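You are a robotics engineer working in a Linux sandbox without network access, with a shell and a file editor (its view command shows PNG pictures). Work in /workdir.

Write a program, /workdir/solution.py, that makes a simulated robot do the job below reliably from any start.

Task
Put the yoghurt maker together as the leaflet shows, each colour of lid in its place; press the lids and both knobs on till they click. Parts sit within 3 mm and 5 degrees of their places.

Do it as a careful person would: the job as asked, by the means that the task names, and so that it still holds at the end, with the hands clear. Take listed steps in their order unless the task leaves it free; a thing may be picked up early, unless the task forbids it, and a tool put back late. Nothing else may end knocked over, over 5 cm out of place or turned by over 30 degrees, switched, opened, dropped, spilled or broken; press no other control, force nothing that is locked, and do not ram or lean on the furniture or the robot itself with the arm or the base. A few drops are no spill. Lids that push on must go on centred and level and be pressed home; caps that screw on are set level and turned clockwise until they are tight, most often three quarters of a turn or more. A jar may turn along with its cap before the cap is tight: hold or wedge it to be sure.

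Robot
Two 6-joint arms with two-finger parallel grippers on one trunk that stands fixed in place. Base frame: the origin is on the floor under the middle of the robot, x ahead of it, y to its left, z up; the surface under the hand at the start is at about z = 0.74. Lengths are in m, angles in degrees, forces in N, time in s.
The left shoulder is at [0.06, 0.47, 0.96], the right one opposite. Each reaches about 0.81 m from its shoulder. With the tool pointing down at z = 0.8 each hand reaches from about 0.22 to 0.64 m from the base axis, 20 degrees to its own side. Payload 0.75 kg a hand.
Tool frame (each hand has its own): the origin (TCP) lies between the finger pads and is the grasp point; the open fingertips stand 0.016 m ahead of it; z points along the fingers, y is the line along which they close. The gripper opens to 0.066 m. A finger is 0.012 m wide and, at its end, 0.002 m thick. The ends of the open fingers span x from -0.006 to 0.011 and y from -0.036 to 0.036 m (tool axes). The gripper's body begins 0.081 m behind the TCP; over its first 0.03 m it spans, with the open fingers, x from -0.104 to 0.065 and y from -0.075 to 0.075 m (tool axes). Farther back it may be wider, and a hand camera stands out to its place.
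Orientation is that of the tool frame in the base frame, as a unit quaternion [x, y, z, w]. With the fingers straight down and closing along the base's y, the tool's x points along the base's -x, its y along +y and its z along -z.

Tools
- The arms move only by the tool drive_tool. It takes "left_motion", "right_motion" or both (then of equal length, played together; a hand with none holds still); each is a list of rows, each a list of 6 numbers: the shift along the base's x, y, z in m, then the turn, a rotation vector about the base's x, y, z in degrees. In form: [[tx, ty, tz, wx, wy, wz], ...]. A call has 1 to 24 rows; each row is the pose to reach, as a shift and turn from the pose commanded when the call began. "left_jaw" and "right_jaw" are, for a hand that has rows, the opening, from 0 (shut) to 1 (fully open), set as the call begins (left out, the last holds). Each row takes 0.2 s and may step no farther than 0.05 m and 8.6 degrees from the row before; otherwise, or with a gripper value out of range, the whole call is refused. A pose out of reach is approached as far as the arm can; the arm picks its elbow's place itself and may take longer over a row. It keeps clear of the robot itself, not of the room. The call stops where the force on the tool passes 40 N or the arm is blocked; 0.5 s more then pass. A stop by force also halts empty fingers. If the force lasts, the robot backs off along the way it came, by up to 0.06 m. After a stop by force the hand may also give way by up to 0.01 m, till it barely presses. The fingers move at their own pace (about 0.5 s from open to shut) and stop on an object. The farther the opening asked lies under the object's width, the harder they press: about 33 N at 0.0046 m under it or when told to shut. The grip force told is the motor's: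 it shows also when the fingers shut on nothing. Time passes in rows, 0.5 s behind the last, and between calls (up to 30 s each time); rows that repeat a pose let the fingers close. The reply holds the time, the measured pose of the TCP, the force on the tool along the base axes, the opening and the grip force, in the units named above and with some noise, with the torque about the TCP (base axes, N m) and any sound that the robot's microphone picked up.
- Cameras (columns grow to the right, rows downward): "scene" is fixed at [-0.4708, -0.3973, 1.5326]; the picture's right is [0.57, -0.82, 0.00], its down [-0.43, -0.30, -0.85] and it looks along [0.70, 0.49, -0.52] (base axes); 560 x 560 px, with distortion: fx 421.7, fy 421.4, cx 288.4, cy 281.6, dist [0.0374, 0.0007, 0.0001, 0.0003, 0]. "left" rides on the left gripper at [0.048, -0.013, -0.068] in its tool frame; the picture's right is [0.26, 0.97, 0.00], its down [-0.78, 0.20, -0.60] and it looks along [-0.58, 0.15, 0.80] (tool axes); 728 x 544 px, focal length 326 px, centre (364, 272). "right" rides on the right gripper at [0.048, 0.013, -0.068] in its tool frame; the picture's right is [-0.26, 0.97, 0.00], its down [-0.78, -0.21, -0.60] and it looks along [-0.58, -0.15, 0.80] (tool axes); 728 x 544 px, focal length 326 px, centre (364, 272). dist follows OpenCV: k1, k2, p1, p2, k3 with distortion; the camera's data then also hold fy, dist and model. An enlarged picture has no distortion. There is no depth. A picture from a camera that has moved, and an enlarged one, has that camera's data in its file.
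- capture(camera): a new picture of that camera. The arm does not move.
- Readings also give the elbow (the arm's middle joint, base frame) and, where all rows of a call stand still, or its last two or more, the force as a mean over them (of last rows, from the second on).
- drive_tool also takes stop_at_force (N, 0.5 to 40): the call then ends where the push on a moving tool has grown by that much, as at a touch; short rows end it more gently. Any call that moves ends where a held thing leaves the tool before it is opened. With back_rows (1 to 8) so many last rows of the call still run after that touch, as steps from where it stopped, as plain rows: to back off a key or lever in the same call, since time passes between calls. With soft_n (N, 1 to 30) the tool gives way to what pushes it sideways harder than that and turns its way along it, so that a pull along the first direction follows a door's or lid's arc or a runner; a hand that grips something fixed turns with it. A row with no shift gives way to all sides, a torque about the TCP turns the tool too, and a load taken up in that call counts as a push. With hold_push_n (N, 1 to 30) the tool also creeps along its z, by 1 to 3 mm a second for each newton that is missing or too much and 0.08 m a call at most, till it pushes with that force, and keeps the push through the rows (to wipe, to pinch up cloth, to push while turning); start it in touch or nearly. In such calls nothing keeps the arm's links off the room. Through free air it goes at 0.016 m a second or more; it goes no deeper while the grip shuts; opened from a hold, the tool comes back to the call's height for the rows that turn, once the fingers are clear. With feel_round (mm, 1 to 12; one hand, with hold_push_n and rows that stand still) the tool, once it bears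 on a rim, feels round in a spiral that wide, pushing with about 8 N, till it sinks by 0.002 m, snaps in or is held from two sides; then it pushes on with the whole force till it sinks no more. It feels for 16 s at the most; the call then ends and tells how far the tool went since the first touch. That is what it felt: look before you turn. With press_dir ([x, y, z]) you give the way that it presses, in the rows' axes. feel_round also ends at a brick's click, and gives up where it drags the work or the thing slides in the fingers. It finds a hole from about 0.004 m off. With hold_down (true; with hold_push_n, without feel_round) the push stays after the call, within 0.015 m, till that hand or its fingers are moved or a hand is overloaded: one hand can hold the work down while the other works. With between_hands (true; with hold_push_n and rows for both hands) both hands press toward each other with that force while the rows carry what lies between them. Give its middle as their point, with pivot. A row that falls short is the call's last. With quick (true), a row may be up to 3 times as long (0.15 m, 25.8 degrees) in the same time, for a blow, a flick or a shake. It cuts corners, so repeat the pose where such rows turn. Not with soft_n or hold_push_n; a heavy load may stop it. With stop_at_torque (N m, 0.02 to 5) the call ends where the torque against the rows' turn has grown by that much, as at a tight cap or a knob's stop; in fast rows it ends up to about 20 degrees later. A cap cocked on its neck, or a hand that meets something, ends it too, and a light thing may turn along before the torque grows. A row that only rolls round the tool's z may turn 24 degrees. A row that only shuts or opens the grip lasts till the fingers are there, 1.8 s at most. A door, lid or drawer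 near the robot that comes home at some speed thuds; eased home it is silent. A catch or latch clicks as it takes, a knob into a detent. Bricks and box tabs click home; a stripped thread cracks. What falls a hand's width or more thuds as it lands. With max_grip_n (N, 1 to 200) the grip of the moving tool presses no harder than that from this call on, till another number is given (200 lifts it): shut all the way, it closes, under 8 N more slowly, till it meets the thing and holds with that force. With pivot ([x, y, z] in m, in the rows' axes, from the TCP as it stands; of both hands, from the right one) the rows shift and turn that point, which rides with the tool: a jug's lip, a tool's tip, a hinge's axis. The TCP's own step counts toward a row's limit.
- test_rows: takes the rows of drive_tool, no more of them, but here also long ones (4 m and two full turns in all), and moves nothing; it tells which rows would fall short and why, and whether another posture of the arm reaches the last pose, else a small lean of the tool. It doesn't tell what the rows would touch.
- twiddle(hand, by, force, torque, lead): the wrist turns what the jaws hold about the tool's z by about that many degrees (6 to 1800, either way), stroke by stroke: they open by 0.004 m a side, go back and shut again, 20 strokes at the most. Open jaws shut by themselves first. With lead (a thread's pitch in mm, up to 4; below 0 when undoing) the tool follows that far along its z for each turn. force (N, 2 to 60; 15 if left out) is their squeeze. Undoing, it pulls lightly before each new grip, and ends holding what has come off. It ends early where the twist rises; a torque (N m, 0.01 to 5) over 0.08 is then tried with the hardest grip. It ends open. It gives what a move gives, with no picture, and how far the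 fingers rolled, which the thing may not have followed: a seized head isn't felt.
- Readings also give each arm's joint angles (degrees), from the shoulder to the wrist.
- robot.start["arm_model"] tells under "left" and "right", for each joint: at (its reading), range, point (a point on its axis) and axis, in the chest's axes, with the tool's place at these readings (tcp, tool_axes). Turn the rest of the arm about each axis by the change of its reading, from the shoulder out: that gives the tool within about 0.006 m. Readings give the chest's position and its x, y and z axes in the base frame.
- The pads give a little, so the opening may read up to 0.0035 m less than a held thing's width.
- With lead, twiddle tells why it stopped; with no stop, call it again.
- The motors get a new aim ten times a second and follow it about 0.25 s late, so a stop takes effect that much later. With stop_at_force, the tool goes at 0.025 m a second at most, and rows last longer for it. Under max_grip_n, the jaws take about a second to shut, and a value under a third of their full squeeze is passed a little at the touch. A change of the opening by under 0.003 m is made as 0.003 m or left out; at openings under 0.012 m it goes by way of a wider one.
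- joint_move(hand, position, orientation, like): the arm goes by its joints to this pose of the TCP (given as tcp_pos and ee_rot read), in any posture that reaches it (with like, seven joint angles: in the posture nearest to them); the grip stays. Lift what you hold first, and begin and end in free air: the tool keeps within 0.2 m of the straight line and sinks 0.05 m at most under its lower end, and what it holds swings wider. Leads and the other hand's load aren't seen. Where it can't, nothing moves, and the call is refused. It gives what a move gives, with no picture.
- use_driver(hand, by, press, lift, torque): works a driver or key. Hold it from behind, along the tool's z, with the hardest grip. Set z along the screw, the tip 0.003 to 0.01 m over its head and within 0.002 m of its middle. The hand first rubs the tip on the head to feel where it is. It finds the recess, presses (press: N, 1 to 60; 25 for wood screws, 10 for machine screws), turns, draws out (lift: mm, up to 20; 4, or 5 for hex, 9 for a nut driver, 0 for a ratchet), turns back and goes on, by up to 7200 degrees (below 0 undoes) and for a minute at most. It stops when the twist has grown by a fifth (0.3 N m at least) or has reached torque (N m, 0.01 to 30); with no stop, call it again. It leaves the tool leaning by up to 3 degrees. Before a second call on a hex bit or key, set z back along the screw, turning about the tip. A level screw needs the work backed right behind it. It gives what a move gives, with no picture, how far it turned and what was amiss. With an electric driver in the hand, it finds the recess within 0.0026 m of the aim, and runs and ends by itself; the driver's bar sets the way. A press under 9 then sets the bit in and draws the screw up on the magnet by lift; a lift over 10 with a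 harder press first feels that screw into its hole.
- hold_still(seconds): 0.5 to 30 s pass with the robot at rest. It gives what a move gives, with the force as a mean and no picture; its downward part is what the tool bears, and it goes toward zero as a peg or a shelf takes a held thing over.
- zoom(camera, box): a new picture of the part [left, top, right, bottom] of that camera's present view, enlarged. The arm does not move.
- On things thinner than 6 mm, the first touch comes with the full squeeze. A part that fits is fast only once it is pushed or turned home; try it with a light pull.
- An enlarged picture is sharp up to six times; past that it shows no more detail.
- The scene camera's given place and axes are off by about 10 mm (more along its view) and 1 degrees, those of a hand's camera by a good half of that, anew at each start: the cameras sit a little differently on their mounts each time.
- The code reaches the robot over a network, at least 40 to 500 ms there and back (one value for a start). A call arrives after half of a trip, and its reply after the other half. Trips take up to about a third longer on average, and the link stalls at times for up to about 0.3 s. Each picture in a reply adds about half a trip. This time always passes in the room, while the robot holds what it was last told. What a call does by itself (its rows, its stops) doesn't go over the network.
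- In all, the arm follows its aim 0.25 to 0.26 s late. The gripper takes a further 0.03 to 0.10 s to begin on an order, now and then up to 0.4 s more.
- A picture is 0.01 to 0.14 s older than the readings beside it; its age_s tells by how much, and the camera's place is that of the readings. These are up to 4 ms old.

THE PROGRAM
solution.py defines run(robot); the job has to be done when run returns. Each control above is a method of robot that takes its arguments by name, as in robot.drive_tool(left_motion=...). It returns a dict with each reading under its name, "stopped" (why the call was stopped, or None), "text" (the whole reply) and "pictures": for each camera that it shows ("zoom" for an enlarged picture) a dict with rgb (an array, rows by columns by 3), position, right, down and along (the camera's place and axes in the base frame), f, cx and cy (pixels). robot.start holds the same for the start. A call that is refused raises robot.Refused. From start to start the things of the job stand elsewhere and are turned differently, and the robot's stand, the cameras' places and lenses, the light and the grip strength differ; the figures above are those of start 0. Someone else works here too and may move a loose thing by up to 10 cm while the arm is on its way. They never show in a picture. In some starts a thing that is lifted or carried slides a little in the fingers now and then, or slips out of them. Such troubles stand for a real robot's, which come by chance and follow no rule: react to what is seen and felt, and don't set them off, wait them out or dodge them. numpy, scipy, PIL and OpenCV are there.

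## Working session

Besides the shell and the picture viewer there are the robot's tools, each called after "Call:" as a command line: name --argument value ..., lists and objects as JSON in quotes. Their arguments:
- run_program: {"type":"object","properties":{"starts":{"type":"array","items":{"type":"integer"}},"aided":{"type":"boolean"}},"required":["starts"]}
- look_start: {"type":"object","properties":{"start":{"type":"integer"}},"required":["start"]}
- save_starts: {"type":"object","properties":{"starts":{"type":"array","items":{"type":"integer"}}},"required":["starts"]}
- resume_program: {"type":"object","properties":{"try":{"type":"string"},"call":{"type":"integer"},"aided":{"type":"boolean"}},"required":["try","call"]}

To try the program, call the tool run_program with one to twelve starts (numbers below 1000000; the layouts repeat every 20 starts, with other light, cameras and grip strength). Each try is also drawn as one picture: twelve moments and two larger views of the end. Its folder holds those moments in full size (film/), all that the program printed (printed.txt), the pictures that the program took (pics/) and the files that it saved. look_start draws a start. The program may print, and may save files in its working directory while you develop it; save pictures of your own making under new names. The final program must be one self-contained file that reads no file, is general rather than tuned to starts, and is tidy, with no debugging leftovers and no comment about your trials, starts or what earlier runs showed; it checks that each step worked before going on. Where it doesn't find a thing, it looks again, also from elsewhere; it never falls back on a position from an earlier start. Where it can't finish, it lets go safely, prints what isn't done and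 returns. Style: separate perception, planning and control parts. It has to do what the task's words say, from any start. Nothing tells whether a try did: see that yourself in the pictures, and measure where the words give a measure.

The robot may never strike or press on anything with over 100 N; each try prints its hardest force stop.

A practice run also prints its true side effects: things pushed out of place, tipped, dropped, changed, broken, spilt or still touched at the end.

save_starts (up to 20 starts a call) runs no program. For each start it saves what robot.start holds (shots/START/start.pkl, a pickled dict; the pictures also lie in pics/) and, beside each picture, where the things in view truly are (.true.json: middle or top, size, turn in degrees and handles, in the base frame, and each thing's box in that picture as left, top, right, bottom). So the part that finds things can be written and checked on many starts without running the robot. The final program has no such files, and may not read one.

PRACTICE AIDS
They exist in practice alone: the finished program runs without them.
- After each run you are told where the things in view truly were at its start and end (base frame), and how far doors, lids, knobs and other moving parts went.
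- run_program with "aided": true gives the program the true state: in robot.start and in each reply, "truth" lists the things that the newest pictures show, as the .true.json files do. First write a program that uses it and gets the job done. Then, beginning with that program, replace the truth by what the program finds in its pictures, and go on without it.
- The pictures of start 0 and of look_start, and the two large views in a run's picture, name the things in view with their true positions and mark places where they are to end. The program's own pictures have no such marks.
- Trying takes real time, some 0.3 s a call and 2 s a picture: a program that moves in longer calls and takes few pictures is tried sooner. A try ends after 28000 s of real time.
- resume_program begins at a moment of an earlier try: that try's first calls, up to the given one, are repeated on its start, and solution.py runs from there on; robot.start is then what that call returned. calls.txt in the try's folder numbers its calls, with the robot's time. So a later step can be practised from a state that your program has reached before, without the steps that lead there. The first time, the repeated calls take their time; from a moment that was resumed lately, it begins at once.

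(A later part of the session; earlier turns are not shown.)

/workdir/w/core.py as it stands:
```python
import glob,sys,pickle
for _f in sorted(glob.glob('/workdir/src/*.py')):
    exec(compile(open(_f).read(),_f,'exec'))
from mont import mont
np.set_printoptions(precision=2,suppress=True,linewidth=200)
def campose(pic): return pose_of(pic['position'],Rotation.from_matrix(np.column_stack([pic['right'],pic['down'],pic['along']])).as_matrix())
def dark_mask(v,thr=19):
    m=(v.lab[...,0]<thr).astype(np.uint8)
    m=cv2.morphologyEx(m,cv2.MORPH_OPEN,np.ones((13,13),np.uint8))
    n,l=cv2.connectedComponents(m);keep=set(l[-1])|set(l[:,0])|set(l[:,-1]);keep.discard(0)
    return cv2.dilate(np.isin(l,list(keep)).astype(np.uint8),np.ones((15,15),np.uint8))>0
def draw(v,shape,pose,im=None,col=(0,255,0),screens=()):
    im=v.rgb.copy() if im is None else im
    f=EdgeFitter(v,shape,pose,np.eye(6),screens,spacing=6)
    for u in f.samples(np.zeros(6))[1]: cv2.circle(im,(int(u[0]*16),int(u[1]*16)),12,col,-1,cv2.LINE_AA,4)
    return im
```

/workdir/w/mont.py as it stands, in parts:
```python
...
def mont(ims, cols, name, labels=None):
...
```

```bash
cd /workdir && cat w/cal1.py w/cal2.py w/prof.py w/mont.py exp/e4.py exp/e5.py
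```

```text
from core import *
import time
SOCK=Shape(rings=[(0,0,23.7,30,-1,-1),(0,0,27,30,1,1),(0,0,23.7,40.2,0,0),(0,0,25,42,0,1),(0,0,27,42,-1,0)],solids=[(0,0,23.7,27,29,40.2),(0,0,25,27,40,42)])
MK=Shape(rings=[(0,0,93.85,56,1,1),(0,0,95.5,56,-1,0),(0,0,103,48,0,0)],solids=[(0,0,93.85,95.5,0,56),(0,0,93.85,103,0,48)])+SOCK
for k in range(6): MK=MK+SOCK.at(0.065*level((30+60*k)*DEG))
def process(run,mk,yaw):
    L=pickle.load(open(run+'/log.pkl','rb'));a=(yaw+90)*DEG
    M=pose_of(np.r_[mk,0.74]+0.022*level(a),turn(UP*a));out=[];ims=[];corr={}
    for n,e in enumerate(L):
        if e['tag']!='cap':continue
        h=e['cam'];pic=e['r']['pictures'][h];C=campose(pic);v=View(pic,C@corr.get(h,np.eye(4)));v.covered=dark_mask(v)
        t=time.time();first=h not in corr
        tw=np.hstack([freedom(v.eye,M[:3,3],[8*MM if first else 4*MM]*3,[(4 if first else 1.5)*DEG]*3)])
        f=EdgeFitter(v,MK,M,tw).fit(tries=4 if first else 2,draws=600 if first else 250)
        Ct=M@inverse(f.pose)@v.camera
        if f.good(0.4):corr[h]=inverse(C)@Ct
        d=difference(Ct,C)
        print(n,h,f'{f.support:.2f} {f.matched} {f.strain:.1f} t={time.time()-t:.1f}',d[:3]/MM,d[3:]/DEG,np.sqrt(np.diag(f.spread))/np.r_[[MM]*3,[DEG]*3])
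        out.append(dict(h=h,C=C,Ct=Ct,last=e['last'],sup=f.support,cmd=e['cmd'][h]));ims.append(draw(v,MK,f.pose))
    pickle.dump((L[0]['r']['arm_model'],M,out),open(run+'/cal.pkl','wb'))
    return ims
if __name__=='__main__':
    ims=process('runs/007_start8',[0.416,0.067],-94)
from core import *
from kin import Kin,qof
run=sys.argv[1]
L=pickle.load(open(run+'/log.pkl','rb'));st=L[0]['r']
_,M,D=pickle.load(open(run+'/cal.pkl','rb'))
for h in ['left','right']:
    K=Kin(st,h);E=[d for d in D if d['h']==h and d['sup']>0.6]
    FK=lambda q:pose_of(*K.fk(q))
    X0=np.mean([inverse(FK(qof(d['last'],h)))@d['C'] for d in E],0);X0[:3,:3]=Rotation.from_matrix(X0[:3,:3]).as_matrix()
    for d in E:
        T=d['C']@inverse(X0);d['q']=K.ik(T[:3,3],T[:3,:3],qof(d['last'],h))
        d['qc']=K.ik(*d['cmd'],d['q'])
        # gravity torques from rough masses
        q=d['q'];R=np.eye(3);t=np.zeros(3);P=[];A=[]
        for i in range(6):
            A.append(R@K.ax[i]);P.append(R@K.pt[i]+t);Ri=turn(K.ax[i]*(q[i]-K.at[i]));t=t+R@(K.pt[i]-Ri@K.pt[i]);R=R@Ri
        tcp=R@K.p0+t
        ms=[(1,0.8,0.65*P[2]+0.35*P[1]),(2,0.32,0.5*(P[2]+P[3])),(3,0.41,0.5*(P[3]+P[4])),(4,0.12,P[4]*0.7+0.3*tcp),(5,0.6,0.35*P[4]+0.65*tcp)]
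        d['tau']=np.array([sum(A[j]@np.cross(c-P[j],-9.81*m*UP) for k,m,c in ms if k>=j) for j in range(6)])
    print(h,'tau range',np.min([d['tau'] for d in E],0),np.max([d['tau'] for d in E],0))
    def model(x,d,opt):
        dq=x[:6].copy()
        if 'sag' in opt:dq+=x[12:18]*d['tau']
        if 'play' in opt:dq+=x[18:24]*np.tanh(d['tau']/0.03)
        if 'fric' in opt:dq+=x[24:30]*(d['qc']-d['q'])*30
        if 'gain' in opt:dq+=x[33:39]*(d['q']-E[0]['q'])
        W=pose_of([x[30],x[31],x[32]])
        return W@FK(d['q']+dq)@X0@pose_of(x[6:9],turn(x[9:12]))
    pr=np.r_[[1*DEG]*3,[5*DEG]*3,[6*MM]*3,[0.8*DEG]*3,[0.3*DEG]*3,[2*DEG]*3,[0.5*DEG]*6,[0.3*DEG]*6,0.7*MM,0.7*MM,0.3*MM,[0.02]*6]
    for opt in ['','sag','sag play','sag play fric','sag play fric gain']:
        def res(z,pri=True):
            r=np.array([difference(d['Ct'],model(z*pr,d,opt)) for d in E])/np.r_[[MM]*3,[DEG]*3]
            return np.r_[(r/np.r_[[0.3]*3,[0.1]*3]).ravel(),z] if pri else r
        z=least_squares(res,np.zeros(len(pr))).x;x=z*pr
        print(' ',opt,'rms',np.sqrt((res(z,False)**2).mean(0)),'max',np.abs(res(z,False)).max(0));print('     off',x[:6]/DEG,'cam',x[6:9]/MM,x[9:12]/DEG,'W',x[30:33]/MM);print('     sag',x[12:18]/DEG,'play',x[18:24]/DEG,'fric',x[24:30]/DEG,'gain',x[33:]*100)
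import pickle,sys; sys.path.insert(0,'w')
from vis import *; from mont import mont
def accum(V,centres,rr,zz,n=90):
    A=np.zeros((len(zz),len(rr)));W=A.copy()+1e-6
    t=np.arange(n)*2*np.pi/n;O=np.c_[np.cos(t),np.sin(t),0*t]
    for v in V:
        gx=cv2.Sobel(v.lab,cv2.CV_32F,1,0)/8;gy=cv2.Sobel(v.lab,cv2.CV_32F,0,1)/8
        for c in centres:
            X=np.array(c)+O[None,None]*rr[None,:,None,None]+zz[:,None,None,None]*np.array([0,0,1.])
            U=v.proj(X);T=v.proj(X+1e-4*np.cross([0,0,1],O))-U;T/=np.linalg.norm(T,axis=-1,keepdims=True)
            U=U.reshape(len(zz),-1,2).astype(np.float32);T=T.reshape(U.shape)
            a=cv2.remap(gx,U[...,0],U[...,1],cv2.INTER_LINEAR);b=cv2.remap(gy,U[...,0],U[...,1],cv2.INTER_LINEAR)
            gn=np.linalg.norm(-a*T[...,1:]+b*T[...,:1],axis=-1);gt=np.linalg.norm(a*T[...,:1]+b*T[...,1:],axis=-1)
            s=np.maximum(gn-3*gt,0);s=s/(s+0.7)
            ok=(U>0).all(-1)&(U<[v.w,v.h]).all(-1)
            A+=(s*ok).reshape(len(zz),len(rr),n).sum(-1);W+=ok.reshape(len(zz),len(rr),n).sum(-1)
    return A/W
def show(A,rr,zz,sc=4):
    im=cv2.applyColorMap((255*np.clip(A/A.max(),0,1)).astype(np.uint8)[::-1],cv2.COLORMAP_INFERNO)[...,::-1].copy()
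    im=cv2.resize(im,None,fx=sc,fy=sc,interpolation=cv2.INTER_NEAREST)
    from scipy.ndimage import maximum_filter,gaussian_filter
    B=gaussian_filter(A,0.7)
    pk=np.argwhere((B==maximum_filter(B,7))&(B>0.45*B.max()))
    pk=sorted(pk,key=lambda p:-B[tuple(p)])[:12]
    print([(round(float(rr[j])*1000,2),round(float(zz[i])*1000,2),round(float(B[i,j]),2)) for i,j in pk])
    for k,(i,j) in enumerate(pk):cv2.putText(im,str(k),(j*sc+5,(len(zz)-i)*sc),0,0.4,(0,255,0))
    return im
if __name__=='__main__':
    L=pickle.load(open('runs/006_start8/log.pkl','rb'));G,P=pickle.load(open('w/ba2.pkl','rb'))
    V=[]
    for n,R,p,_,_ in P:
        v=View(list(L[n]['r']['pictures'].values())[0]);v.R=R;v.p=p;v.n=n;V.append(v)
    Z=[v for v in V if v.f>400]
    s=0.064;cs=[(0,0,0)]+[(s*np.cos(t),s*np.sin(t),0) for t in np.radians(30+60*np.arange(6))]
    rr=np.arange(0.021,0.029,0.0001);zz=np.arange(0.028,0.045,0.0001)
    a=show(accum([v for v in V if v.f>900],cs,rr,zz,40),rr,zz,3)
    rr=np.arange(0.088,0.104,0.0002);zz=np.arange(-0.002,0.06,0.0002)
    b=show(accum(Z,cs[:1],rr,zz,120),rr,zz,2)
    mont([a,b],2,'w/a.png')
import pickle, numpy as np, sys
from PIL import Image, ImageDraw
def mont(ims, cols, name, labels=None):
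    w=max(i.shape[1] for i in ims); h=max(i.shape[0] for i in ims)
    rows=(len(ims)+cols-1)//cols
    M=Image.new('RGB',(w*cols,h*rows))
    d=ImageDraw.Draw(M)
    for k,i in enumerate(ims):
        M.paste(Image.fromarray(i),((k%cols)*w,(k//cols)*h))
        if labels: d.text(((k%cols)*w+3,(k//cols)*h+3),str(labels[k]),fill=(0,255,0))
    M.save(name)
if __name__=='__main__':
    S=[pickle.load(open(f'shots/{s}/start.pkl','rb')) for s in range(20)]
    for g in range(0,20,4):
        ims=[];lab=[]
        for s in range(g,g+4):
            for c in ['scene','left','right']:
                ims.append(S[s]['pictures'][c]['rgb']);lab.append(f'{s} {c}')
        mont(ims,3,f'w/m{g}.png',lab)
    import json
    for s in range(20):
        T=json.load(open(f'shots/{s}/pics/000_scene.true.json'))['things']
        print(s,S[s]['left_tcp_pos'],S[s]['right_tcp_pos'],S[s]['chest position'],S[s]['chest axes'][0])
        for t in T:
            if 'jar' not in t['name']: print('   ',t['name'],t['centre'],t['size'],t['yaw'],t['foot_top_z'])
        print('    jars',[tuple(t['centre']) for t in T if t['name'].endswith('jar')], set(t['name'] for t in T), set(tuple(t['size']) for t in T if 'jar' in t['name']))
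        print('    lids',[tuple(t['centre']) for t in T if t['name'].endswith('lid')])
def run(robot):
    b=Rob(robot)
    T=robot.start['truth']
    T=T if isinstance(T,list) else T['things']
    mk=[t for t in T if t['name']=='yoghurt maker'][0]
    dome=np.array([t for t in T if t['name']=='yoghurt maker dome'][0]['centre'])
    a=np.radians(mk['yaw']);f=np.array([-np.sin(a),np.cos(a),0]);C=np.array(mk['centre'])+0.022*f;C[2]=0.78
    def look(h,P,dist,theta,dpsi,size,zmin=0.83,extra=()):
        P=np.array(P)
        R=tool_R(heading(h,P)+dpsi,theta)
        lk=R@np.array([-0.45,0,0.89])
        p=P-lk*dist-R@np.array([0.048,0,-0.068])
        p[2]=max(p[2],zmin)
        while np.linalg.norm(p-0.2*R[:,2]-SH[h])>0.585:
            p[:2]-=0.005*np.array([np.cos(np.radians(heading(h,p))),np.sin(np.radians(heading(h,p)))])
        b.go(h,p,R);b.still(1.0)
        pic=b.cap(h)['pictures'][h]
        for Q,s in [(P,size)]+list(extra):
            u=project(pic,Q);w=max(46,pic['f']*s/((Q-pic['position'])@pic['along']))
            if 0<u[0]<728 and 0<u[1]<544: b.zoom(h,[max(0,u[0]-w),max(0,u[1]-w),min(728,u[0]+w),min(544,u[1]+w)])
    try:
        b.jm('right',[0.3,-0.35,1.0],tool_R(0,0))
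        b.jm('left',[0.3,0.25,1.0],tool_R(-40,0))
        h='left'
        sh=C-0.122*f
        for th,dp,d in [(-20,20,0.2),(0,0,0.2),(20,-20,0.2),(35,20,0.2)]:
            look(h,C,d,th,dp,0.11,extra=[(C-0.09*f,0.03),(C,0.035)])
        for th,dp,d in [(-20,30,0.15),(10,-20,0.15),(40,30,0.17)]:
            look(h,sh,d,th,dp,0.06,extra=[(sh,0.015)])
        b.go(h,b.cmd[h][0]+[0,0,0.08])
        top=dome+[0,0,0.028]
        for th,dp,d in [(-20,0,0.25),(0,-20,0.2),(20,20,0.2),(40,0,0.22)]:
            look(h,top,d,th,dp,0.11,0.85,extra=[(top,0.015)])
        b.go(h,[0.3,0.35,1.0],tool_R(0,0))
        h='right'
        J=[t['centre'] for t in T if t['name']=='stoneware jar'];Ld=[t['centre'] for t in T if t['name']=='jar lid']
        x0=min(l[0] for l in Ld);y0=max(l[1] for l in Ld)
        for P,s in [([x0,y0,0.755],0.02),([x0+0.14,y0,0.76],0.02),([x0+0.14,y0-0.07,0.78],0.04),([x0+0.07,y0-0.07,0.755],0.03)]:
            for th,dp,d in [(-25,0,0.17),(5,-25,0.15),(40,20,0.16)]:
                look(h,P,d,th,dp,s,0.835 if th<30 else 0.80)
            b.go(h,b.cmd[h][0]+[0,0,0.06])
    finally:
        b.save()
def run(robot):
    b=Rob(robot);rng=np.random.default_rng(1)
    T=robot.start['truth']
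    T=T if isinstance(T,list) else T['things']
    mk=[t for t in T if t['name']=='yoghurt maker'][0]
    a=np.radians(mk['yaw']);f=np.array([-np.sin(a),np.cos(a),0]);C=np.array(mk['centre'])+0.022*f;C[2]=0.78
    try:
        b.jm('right',[0.3,-0.35,1.0],tool_R(0,0))
        b.jm('left',[0.3,0.25,1.0],tool_R(-40,0))
        for h in ['left','right']:
            for i in range(22):
                th=rng.uniform(-10,35) if h=='left' else rng.uniform(5,40)
                R=tool_R(heading(h,C)+rng.uniform(-25,25),th)@Rot.from_euler('x',rng.uniform(-8,8),degrees=True).as_matrix()
                lk=R@np.array([-0.3,0,0.95])
                p=C-lk*rng.uniform(0.15,0.26)-R@np.array([0.048,0,-0.068])
                p[2]=max(p[2],0.85)
                while np.linalg.norm(p-0.2*R[:,2]-SH[h])>0.59:
                    p[:2]-=0.005*np.array([np.cos(np.radians(heading(h,p))),np.sin(np.radians(heading(h,p)))])
                b.go(h,p,R);b.still(0.5);b.cap(h)
                if i%4==0:
                    for dz in [0.01,-0.02]:
                        b.go(h,b.cmd[h][0]+[0,0,dz]);b.still(0.5);b.cap(h)
            b.go(h,b.cmd[h][0]+[0,0,0.08])
            b.go(h,[0.3,0.35 if h=='left' else -0.35,1.0],tool_R(0,0))
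        b.go('right',[0.30,-0.17,0.93],tool_R(85,45))
        for psi in [0,-45,-90]:
            b.go('left',[0.30,0.12,0.92],tool_R(psi,0));b.still(0.5)
            pic=b.cap('right','hand')['pictures']['right']
            u=project(pic,b.last['left_tcp_pos']);b.zoom('right',[u[0]-90,u[1]-60,u[0]+90,u[1]+110],'hand')
    finally:
        b.save()
```

View /workdir/start0/pics/000_scene.png

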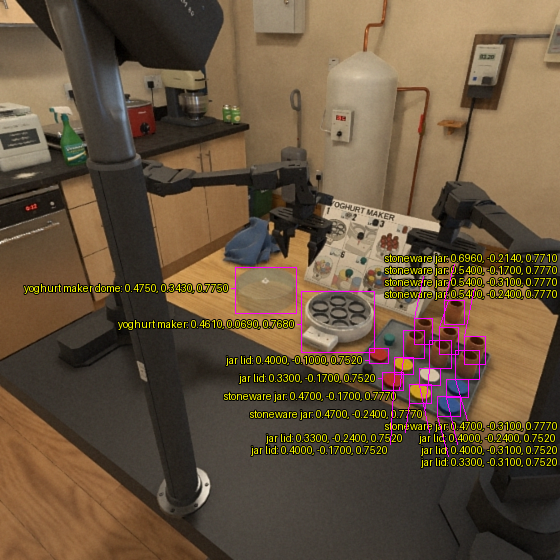

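```bash
cd /workdir && rm -f w/a.png && cat > w/show.py <<'EOF'
from core import *
run=sys.argv[1];cols=int(sys.argv[2]);size=int(sys.argv[3]);idx=[]
for a in sys.argv[4:]:
    if '-' in a: p,q=a.split('-');idx+=range(int(p),int(q)+1)
    else: idx.append(int(a))
L=pickle.load(open(glob.glob(f'runs/{run}*')[0]+'/log.pkl','rb'))
ims=[];lab=[]
for n in idx:
    for c,p in L[n]['r'].get('pictures',{}).items():
        im=p['rgb'];s=size/im.shape[1];ims.append(cv2.resize(im,None,fx=s,fy=s,interpolation=cv2.INTER_AREA));lab.append(f'{n} {c} f={p["f"]:.0f} {im.shape}')
mont(ims,cols,'w/a.png',lab)
EOF
python3 w/show.py 006 6 320 66-114
```

```text
(no output)
```

View /workdir/w/a.png

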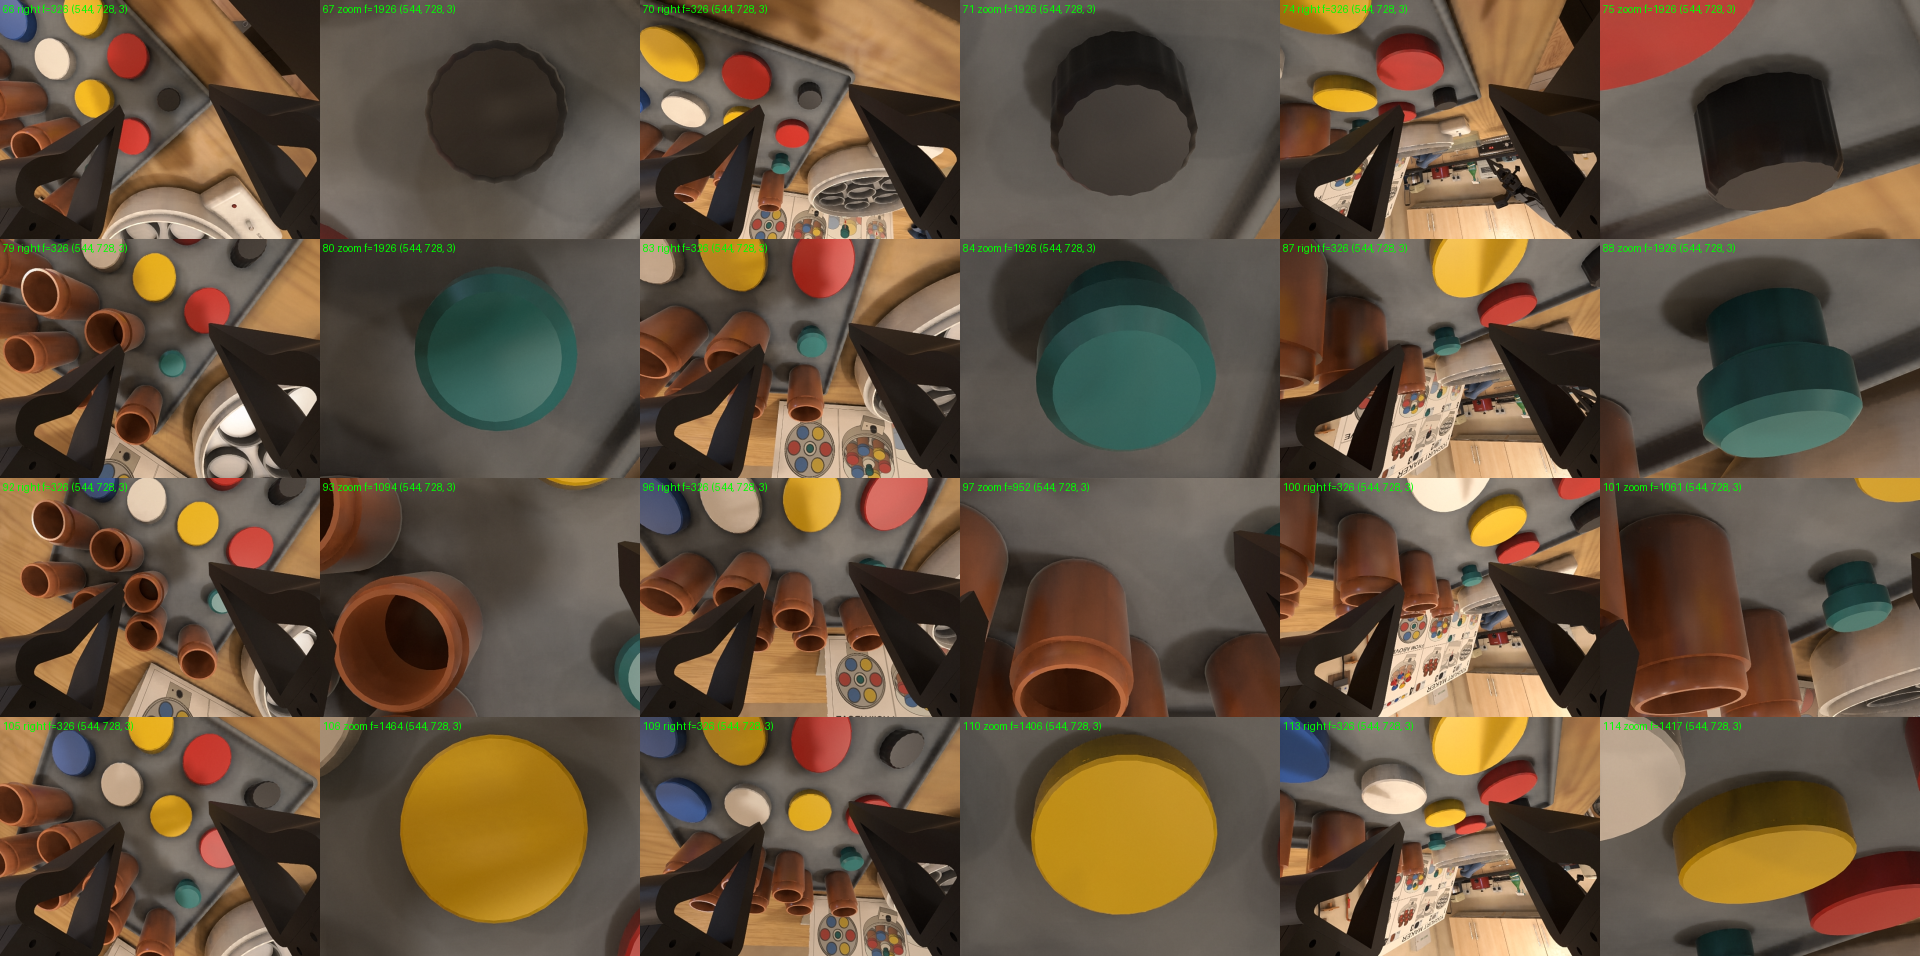

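```bash
cd /workdir && python3 - <<'EOF'
import json,glob
for c in ['scene','left','right']:
    T=json.load(open(f'shots/8/pics/000_{c}.true.json'))
    for t in T['things']: print(c,t)
EOF
python3 w/cal2.py runs/007_start8 2>&1 | head -30; rm -f w/a.png;python3 w/show.py 006 6 320 6-62
```

```text
scene {'name': 'yoghurt maker', 'centre': [0.416, 0.067, 0.768], 'size': [0.206, 0.25, 0.056], 'yaw': -94.0, 'tilt': 0, 'foot_top_z': [0.74, 0.796], 'box': [314, 323, 390, 397]}
scene {'name': 'stoneware jar', 'centre': [0.49, -0.24, 0.777], 'size': [0.046, 0.046, 0.062], 'yaw': 180.0, 'tilt': 0, 'foot_top_z': [0.746, 0.808], 'box': [445, 385, 466, 409]}
scene {'name': 'stoneware jar', 'centre': [0.49, -0.31, 0.777], 'size': [0.046, 0.046, 0.062], 'yaw': 180.0, 'tilt': 0, 'foot_top_z': [0.746, 0.808], 'box': [467, 399, 490, 423]}
scene {'name': 'stoneware jar', 'centre': [0.42, -0.24, 0.777], 'size': [0.046, 0.046, 0.062], 'yaw': 180.0, 'tilt': 0, 'foot_top_z': [0.746, 0.808], 'box': [434, 403, 456, 427]}
scene {'name': 'stoneware jar', 'centre': [0.42, -0.31, 0.777], 'size': [0.046, 0.046, 0.062], 'yaw': 180.0, 'tilt': 0, 'foot_top_z': [0.746, 0.808], 'box': [456, 418, 480, 442]}
scene {'name': 'stoneware jar', 'centre': [0.49, -0.17, 0.777], 'size': [0.046, 0.046, 0.062], 'yaw': 180.0, 'tilt': 0, 'foot_top_z': [0.746, 0.808], 'box': [423, 372, 443, 394]}
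scene {'name': 'stoneware jar', 'centre': [0.42, -0.17, 0.777], 'size': [0.046, 0.046, 0.062], 'yaw': 180.0, 'tilt': 0, 'foot_top_z': [0.746, 0.808], 'box': [412, 388, 432, 412]}
scene {'name': 'stoneware jar', 'centre': [0.49, -0.1, 0.777], 'size': [0.046, 0.046, 0.062], 'yaw': 180.0, 'tilt': 0, 'foot_top_z': [0.746, 0.808], 'box': [403, 358, 422, 381]}
scene {'name': 'yoghurt maker dome', 'centre': [0.401, 0.321, 0.775], 'size': [0.202, 0.202, 0.07], 'yaw': -92.0, 'tilt': 0, 'foot_top_z': [0.74, 0.809], 'box': [253, 291, 315, 350]}
scene {'name': 'jar lid', 'centre': [0.35, -0.24, 0.752], 'size': [0.049, 0.049, 0.013], 'yaw': 180.0, 'tilt': 0, 'foot_top_z': [0.746, 0.759], 'box': [422, 427, 441, 446]}
scene {'name': 'jar lid', 'centre': [0.28, -0.17, 0.752], 'size': [0.049, 0.049, 0.013], 'yaw': 180.0, 'tilt': 0, 'foot_top_z': [0.746, 0.759], 'box': [387, 431, 406, 450]}
scene {'name': 'jar lid', 'centre': [0.35, -0.31, 0.752], 'size': [0.049, 0.049, 0.013], 'yaw': 180.0, 'tilt': 0, 'foot_top_z': [0.746, 0.759], 'box': [445, 443, 465, 463]}
scene {'name': 'jar lid', 'centre': [0.28, -0.24, 0.752], 'size': [0.049, 0.049, 0.013], 'yaw': 180.0, 'tilt': 0, 'foot_top_z': [0.746, 0.759], 'box': [410, 447, 430, 467]}
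scene {'name': 'jar lid', 'centre': [0.35, -0.1, 0.752], 'size': [0.049, 0.049, 0.013], 'yaw': 180.0, 'tilt': 0, 'foot_top_z': [0.746, 0.759], 'box': [378, 398, 395, 416]}
scene {'name': 'jar lid', 'centre': [0.35, -0.17, 0.752], 'size': [0.049, 0.049, 0.013], 'yaw': 180.0, 'tilt': 0, 'foot_top_z': [0.746, 0.759], 'box': [400, 412, 418, 431]}
scene {'name': 'jar lid', 'centre': [0.28, -0.31, 0.752], 'size': [0.049, 0.049, 0.013], 'yaw': 180.0, 'tilt': 0, 'foot_top_z': [0.746, 0.759], 'box': [434, 463, 454, 484]}
left {'name': 'yoghurt maker', 'centre': [0.416, 0.067, 0.768], 'size': [0.206, 0.25, 0.056], 'yaw': -94.0, 'tilt': 0, 'foot_top_z': [0.74, 0.796], 'box': [220, 137, 387, 338]}
left {'name': 'stoneware jar', 'centre': [0.49, -0.24, 0.777], 'size': [0.046, 0.046, 0.062], 'yaw': 180.0, 'tilt': 0, 'foot_top_z': [0.746, 0.808]}
left {'name': 'stoneware jar', 'centre': [0.49, -0.31, 0.777], 'size': [0.046, 0.046, 0.062], 'yaw': 180.0, 'tilt': 0, 'foot_top_z': [0.746, 0.808], 'box': [0, 189, 8, 195]}
left {'name': 'stoneware jar', 'centre': [0.42, -0.24, 0.777], 'size': [0.046, 0.046, 0.062], 'yaw': 180.0, 'tilt': 0, 'foot_top_z': [0.746, 0.808], 'box': [0, 151, 86, 195]}
left {'name': 'stoneware jar', 'centre': [0.42, -0.31, 0.777], 'size': [0.046, 0.046, 0.062], 'yaw': 180.0, 'tilt': 0, 'foot_top_z': [0.746, 0.808], 'box': [0, 133, 23, 165]}
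left {'name': 'stoneware jar', 'centre': [0.49, -0.17, 0.777], 'size': [0.046, 0.046, 0.062], 'yaw': 180.0, 'tilt': 0, 'foot_top_z': [0.746, 0.808]}
left {'name': 'stoneware jar', 'centre': [0.42, -0.17, 0.777], 'size': [0.046, 0.046, 0.062], 'yaw': 180.0, 'tilt': 0, 'foot_top_z': [0.746, 0.808], 'box': [71, 171, 141, 190]}
left {'name': 'stoneware jar', 'centre': [0.49, -0.1, 0.777], 'size': [0.046, 0.046, 0.062], 'yaw': 180.0, 'tilt': 0, 'foot_top_z': [0.746, 0.808]}
left {'name': 'yoghurt maker dome', 'centre': [0.401, 0.321, 0.775], 'size': [0.202, 0.202, 0.07], 'yaw': -92.0, 'tilt': 0, 'foot_top_z': [0.74, 0.809], 'box': [420, 218, 593, 367]}
left {'name': 'jar lid', 'centre': [0.35, -0.24, 0.752], 'size': [0.049, 0.049, 0.013], 'yaw': 180.0, 'tilt': 0, 'foot_top_z': [0.746, 0.759], 'box': [25, 84, 83, 135]}
left {'name': 'jar lid', 'centre': [0.28, -0.17, 0.752], 'size': [0.049, 0.049, 0.013], 'yaw': 180.0, 'tilt': 0, 'foot_top_z': [0.746, 0.759], 'box': [89, 30, 148, 88]}
left {'name': 'jar lid', 'centre': [0.35, -0.31, 0.752], 'size': [0.049, 0.049, 0.013], 'yaw': 180.0, 'tilt': 0, 'foot_top_z': [0.746, 0.759], 'box': [0, 71, 15, 113]}
left {'name': 'jar lid', 'centre': [0.28, -0.24, 0.752], 'size': [0.049, 0.049, 0.013], 'yaw': 180.0, 'tilt': 0, 'foot_top_z': [0.746, 0.759], 'box': [12, 2, 76, 65]}
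left {'name': 'jar lid', 'centre': [0.35, -0.1, 0.752], 'size': [0.049, 0.049, 0.013], 'yaw': 180.0, 'tilt': 0, 'foot_top_z': [0.746, 0.759], 'box': [160, 129, 209, 175]}
left {'name': 'jar lid', 'centre': [0.35, -0.17, 0.752], 'size': [0.049, 0.049, 0.013], 'yaw': 180.0, 'tilt': 0, 'foot_top_z': [0.746, 0.759], 'box': [94, 107, 148, 156]}
left {'name': 'jar lid', 'centre': [0.28, -0.31, 0.752], 'size': [0.049, 0.049, 0.013], 'yaw': 180.0, 'tilt': 0, 'foot_top_z': [0.746, 0.759]}
right {'name': 'yoghurt maker', 'centre': [0.416, 0.067, 0.768], 'size': [0.206, 0.25, 0.056], 'yaw': -94.0, 'tilt': 0, 'foot_top_z': [0.74, 0.796], 'box': [560, 0, 728, 221]}
right {'name': 'stoneware jar', 'centre': [0.49, -0.24, 0.777], 'size': [0.046, 0.046, 0.062], 'yaw': 180.0, 'tilt': 0, 'foot_top_z': [0.746, 0.808], 'box': [345, 211, 390, 274]}
right {'name': 'stoneware jar', 'centre': [0.49, -0.31, 0.777], 'size': [0.046, 0.046, 0.062], 'yaw': 180.0, 'tilt': 0, 'foot_top_z': [0.746, 0.808], 'box': [283, 226, 331, 288]}
right {'name': 'stoneware jar', 'centre': [0.42, -0.24, 0.777], 'size': [0.046, 0.046, 0.062], 'yaw': 180.0, 'tilt': 0, 'foot_top_z': [0.746, 0.808], 'box': [321, 149, 372, 216]}
right {'name': 'stoneware jar', 'centre': [0.42, -0.31, 0.777], 'size': [0.046, 0.046, 0.062], 'yaw': 180.0, 'tilt': 0, 'foot_top_z': [0.746, 0.808], 'box': [252, 168, 309, 233]}
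right {'name': 'stoneware jar', 'centre': [0.49, -0.17, 0.777], 'size': [0.046, 0.046, 0.062], 'yaw': 180.0, 'tilt': 0, 'foot_top_z': [0.746, 0.808], 'box': [408, 195, 459, 260]}
right {'name': 'stoneware jar', 'centre': [0.42, -0.17, 0.777], 'size': [0.046, 0.046, 0.062], 'yaw': 180.0, 'tilt': 0, 'foot_top_z': [0.746, 0.808], 'box': [394, 128, 450, 197]}
right {'name': 'stoneware jar', 'centre': [0.49, -0.1, 0.777], 'size': [0.046, 0.046, 0.062], 'yaw': 180.0, 'tilt': 0, 'foot_top_z': [0.746, 0.808], 'box': [472, 178, 525, 211]}
right {'name': 'yoghurt maker dome', 'centre': [0.401, 0.321, 0.775], 'size': [0.202, 0.202, 0.07], 'yaw': -92.0, 'tilt': 0, 'foot_top_z': [0.74, 0.809]}
right {'name': 'jar lid', 'centre': [0.35, -0.24, 0.752], 'size': [0.049, 0.049, 0.013], 'yaw': 180.0, 'tilt': 0, 'foot_top_z': [0.746, 0.759], 'box': [297, 67, 353, 130]}
right {'name': 'jar lid', 'centre': [0.28, -0.17, 0.752], 'size': [0.049, 0.049, 0.013], 'yaw': 180.0, 'tilt': 0, 'foot_top_z': [0.746, 0.759], 'box': [360, 0, 402, 11]}
right {'name': 'jar lid', 'centre': [0.35, -0.31, 0.752], 'size': [0.049, 0.049, 0.013], 'yaw': 180.0, 'tilt': 0, 'foot_top_z': [0.746, 0.759], 'box': [227, 92, 283, 151]}
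right {'name': 'jar lid', 'centre': [0.28, -0.24, 0.752], 'size': [0.049, 0.049, 0.013], 'yaw': 180.0, 'tilt': 0, 'foot_top_z': [0.746, 0.759], 'box': [261, 0, 327, 42]}
right {'name': 'jar lid', 'centre': [0.35, -0.1, 0.752], 'size': [0.049, 0.049, 0.013], 'yaw': 180.0, 'tilt': 0, 'foot_top_z': [0.746, 0.759], 'box': [454, 8, 520, 82]}
right {'name': 'jar lid', 'centre': [0.35, -0.17, 0.752], 'size': [0.049, 0.049, 0.013], 'yaw': 180.0, 'tilt': 0, 'foot_top_z': [0.746, 0.759], 'box': [374, 39, 432, 107]}
right {'name': 'jar lid', 'centre': [0.28, -0.31, 0.752], 'size': [0.049, 0.049, 0.013], 'yaw': 180.0, 'tilt': 0, 'foot_top_z': [0.746, 0.759], 'box': [181, 0, 248, 70]}
left tau range [ 0.    5.58  3.05 -0.22 -0.14 -0.  ] [0.   8.71 3.42 0.24 0.39 0.  ]
   rms [0.33 0.27 0.28 0.06 0.06 0.06] max [0.79 1.04 0.54 0.22 0.12 0.1 ]
     off [-3.04 -0.58  0.23  7.87 -1.16  1.12] cam [ 1.49  2.92 -3.87] [0.26 0.2  0.09] W [-5.07  2.25  0.3 ]
     sag [-0.  0. -0.  0.  0.  0.] play [ 0. -0. -0. -0. -0. -0.] fric [-0. -0. -0. -0.  0.  0.] gain [0. 0. 0. 0. 0. 0.]
  sag rms [0.32 0.29 0.24 0.07 0.06 0.06] max [0.73 1.09 0.48 0.23 0.13 0.11]
     off [-3.05 -0.96  0.94  7.88 -1.15  1.11] cam [ 1.57  2.34 -3.64] [0.29 0.22 0.09] W [-4.6   1.81  0.2 ]
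     sag [ 0.    0.03 -0.18 -0.06  0.02 -0.02] play [ 0.  0. -0. -0.  0. -0.] fric [-0.  0. -0.  0. -0.  0.] gain [0. 0. 0. 0. 0. 0.]
  sag play rms [0.32 0.29 0.24 0.07 0.06 0.06] max [0.74 1.09 0.46 0.22 0.13 0.11]
     off [-3.05 -0.76  0.81  7.88 -1.15  1.11] cam [ 1.58  2.32 -3.64] [0.3  0.22 0.1 ] W [-4.63  1.81  0.19]
     sag [-0.    0.03 -0.21 -0.29 -0.1  -0.02] play [ 0.   -0.19  0.2   0.03  0.03 -0.05] fric [-0. -0.  0. -0. -0. -0.] gain [0. 0. 0. 0. 0. 0.]
  sag play fric rms [0.31 0.27 0.24 0.07 0.06 0.06] max [0.7  0.97 0.42 0.23 0.12 0.1 ]
     off [-3.03 -0.84  0.93  7.89 -1.14  1.11] cam [ 1.51  2.21 -3.43] [0.28 0.23 0.1 ] W [-4.41  1.91  0.2 ]
     sag [-0.    0.04 -0.24 -0.17 -0.06 -0.02] play [ 0.   -0.21  0.23  0.01  0.02 -0.05] fric [ 0.13 -0.02 -0.02 -0.03 -0.04 -0.01] gain [0. 0. 0. 0. 0. 0.]
  sag play fric gain rms [0.25 0.3  0.21 0.08 0.05 0.05] max [0.52 1.04 0.43 0.28 0.11 0.12]
     off [-3.08 -0.4   1.18  7.91 -1.35  1.03] cam [ 1.85  2.88 -5.05] [0.19 0.22 0.1 ] W [-3.88  1.59  0.01]
     sag [ 0.   -0.02 -0.33  0.31  1.03 -0.03] play [ 0.   -0.1   0.3   0.02  0.05 -0.05] fric [ 0.13 -0.02 -0.01  0.03  0.    0.05] gain [-1.09 -0.21 -0.66 -0.    0.55 -0.3 ]
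right tau range [ 0.    6.71  3.23 -0.17  0.09  0.  ] [0.   9.02 3.6  0.23 0.45 0.  ]
   rms [0.21 0.18 0.19 0.09 0.07 0.04] max [0.52 0.39 0.45 0.2  0.14 0.06]
     off [ 0.52 -0.07  0.14 -0.85 -0.83  1.96] cam [ -2.44   1.28 -12.46] [ 0.07 -0.55 -0.3 ] W [ 0.71 -0.58 -0.15]
     sag [ 0.  0. -0.  0. -0. -0.] play [-0. -0.  0. -0. -0.  0.] fric [ 0.  0. -0.  0. -0. -0.] gain [0. 0. 0. 0. 0. 0.]
  sag rms [0.21 0.2  0.18 0.06 0.05 0.03] max [0.54 0.42 0.41 0.12 0.13 0.06]
     off [ 0.5   0.02  0.34 -0.82 -0.62  1.93] cam [ -2.31   1.76 -12.38] [-0.07 -0.54 -0.29] W [ 0.7  -0.36 -0.04]
     sag [ 0.   -0.01 -0.02  0.53 -0.83  0.01] play [ 0.  0.  0. -0. -0.  0.] fric [-0. -0. -0. -0.  0. -0.] gain [0. 0. 0. 0. 0. 0.]
  sag play rms [0.21 0.2  0.18 0.06 0.05 0.03] max [0.55 0.42 0.41 0.12 0.12 0.05]
     off [ 0.5   0.02  0.28 -0.82 -0.62  1.93] cam [ -2.31   1.77 -12.37] [-0.07 -0.54 -0.29] W [ 0.7  -0.36 -0.04]
     sag [ 0.   -0.01 -0.02  0.48 -0.83  0.01] play [-0.    0.    0.07  0.01  0.    0.01] fric [ 0. -0. -0. -0.  0.  0.] gain [0. 0. 0. 0. 0. 0.]
  sag play fric rms [0.2  0.2  0.18 0.06 0.05 0.03] max [0.5  0.41 0.43 0.12 0.12 0.05]
     off [ 0.49  0.06  0.27 -0.82 -0.61  1.93] cam [ -2.3    1.85 -12.3 ] [-0.07 -0.53 -0.29] W [ 0.61 -0.42 -0.04]
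     sag [ 0.   -0.02 -0.02  0.5  -0.85  0.01] play [0.   0.02 0.07 0.01 0.   0.01] fric [0.04 0.01 0.01 0.   0.01 0.02] gain [0. 0. 0. 0. 0. 0.]
  sag play fric gain rms [0.2  0.18 0.15 0.05 0.04 0.03] max [0.53 0.41 0.38 0.09 0.11 0.08]
```

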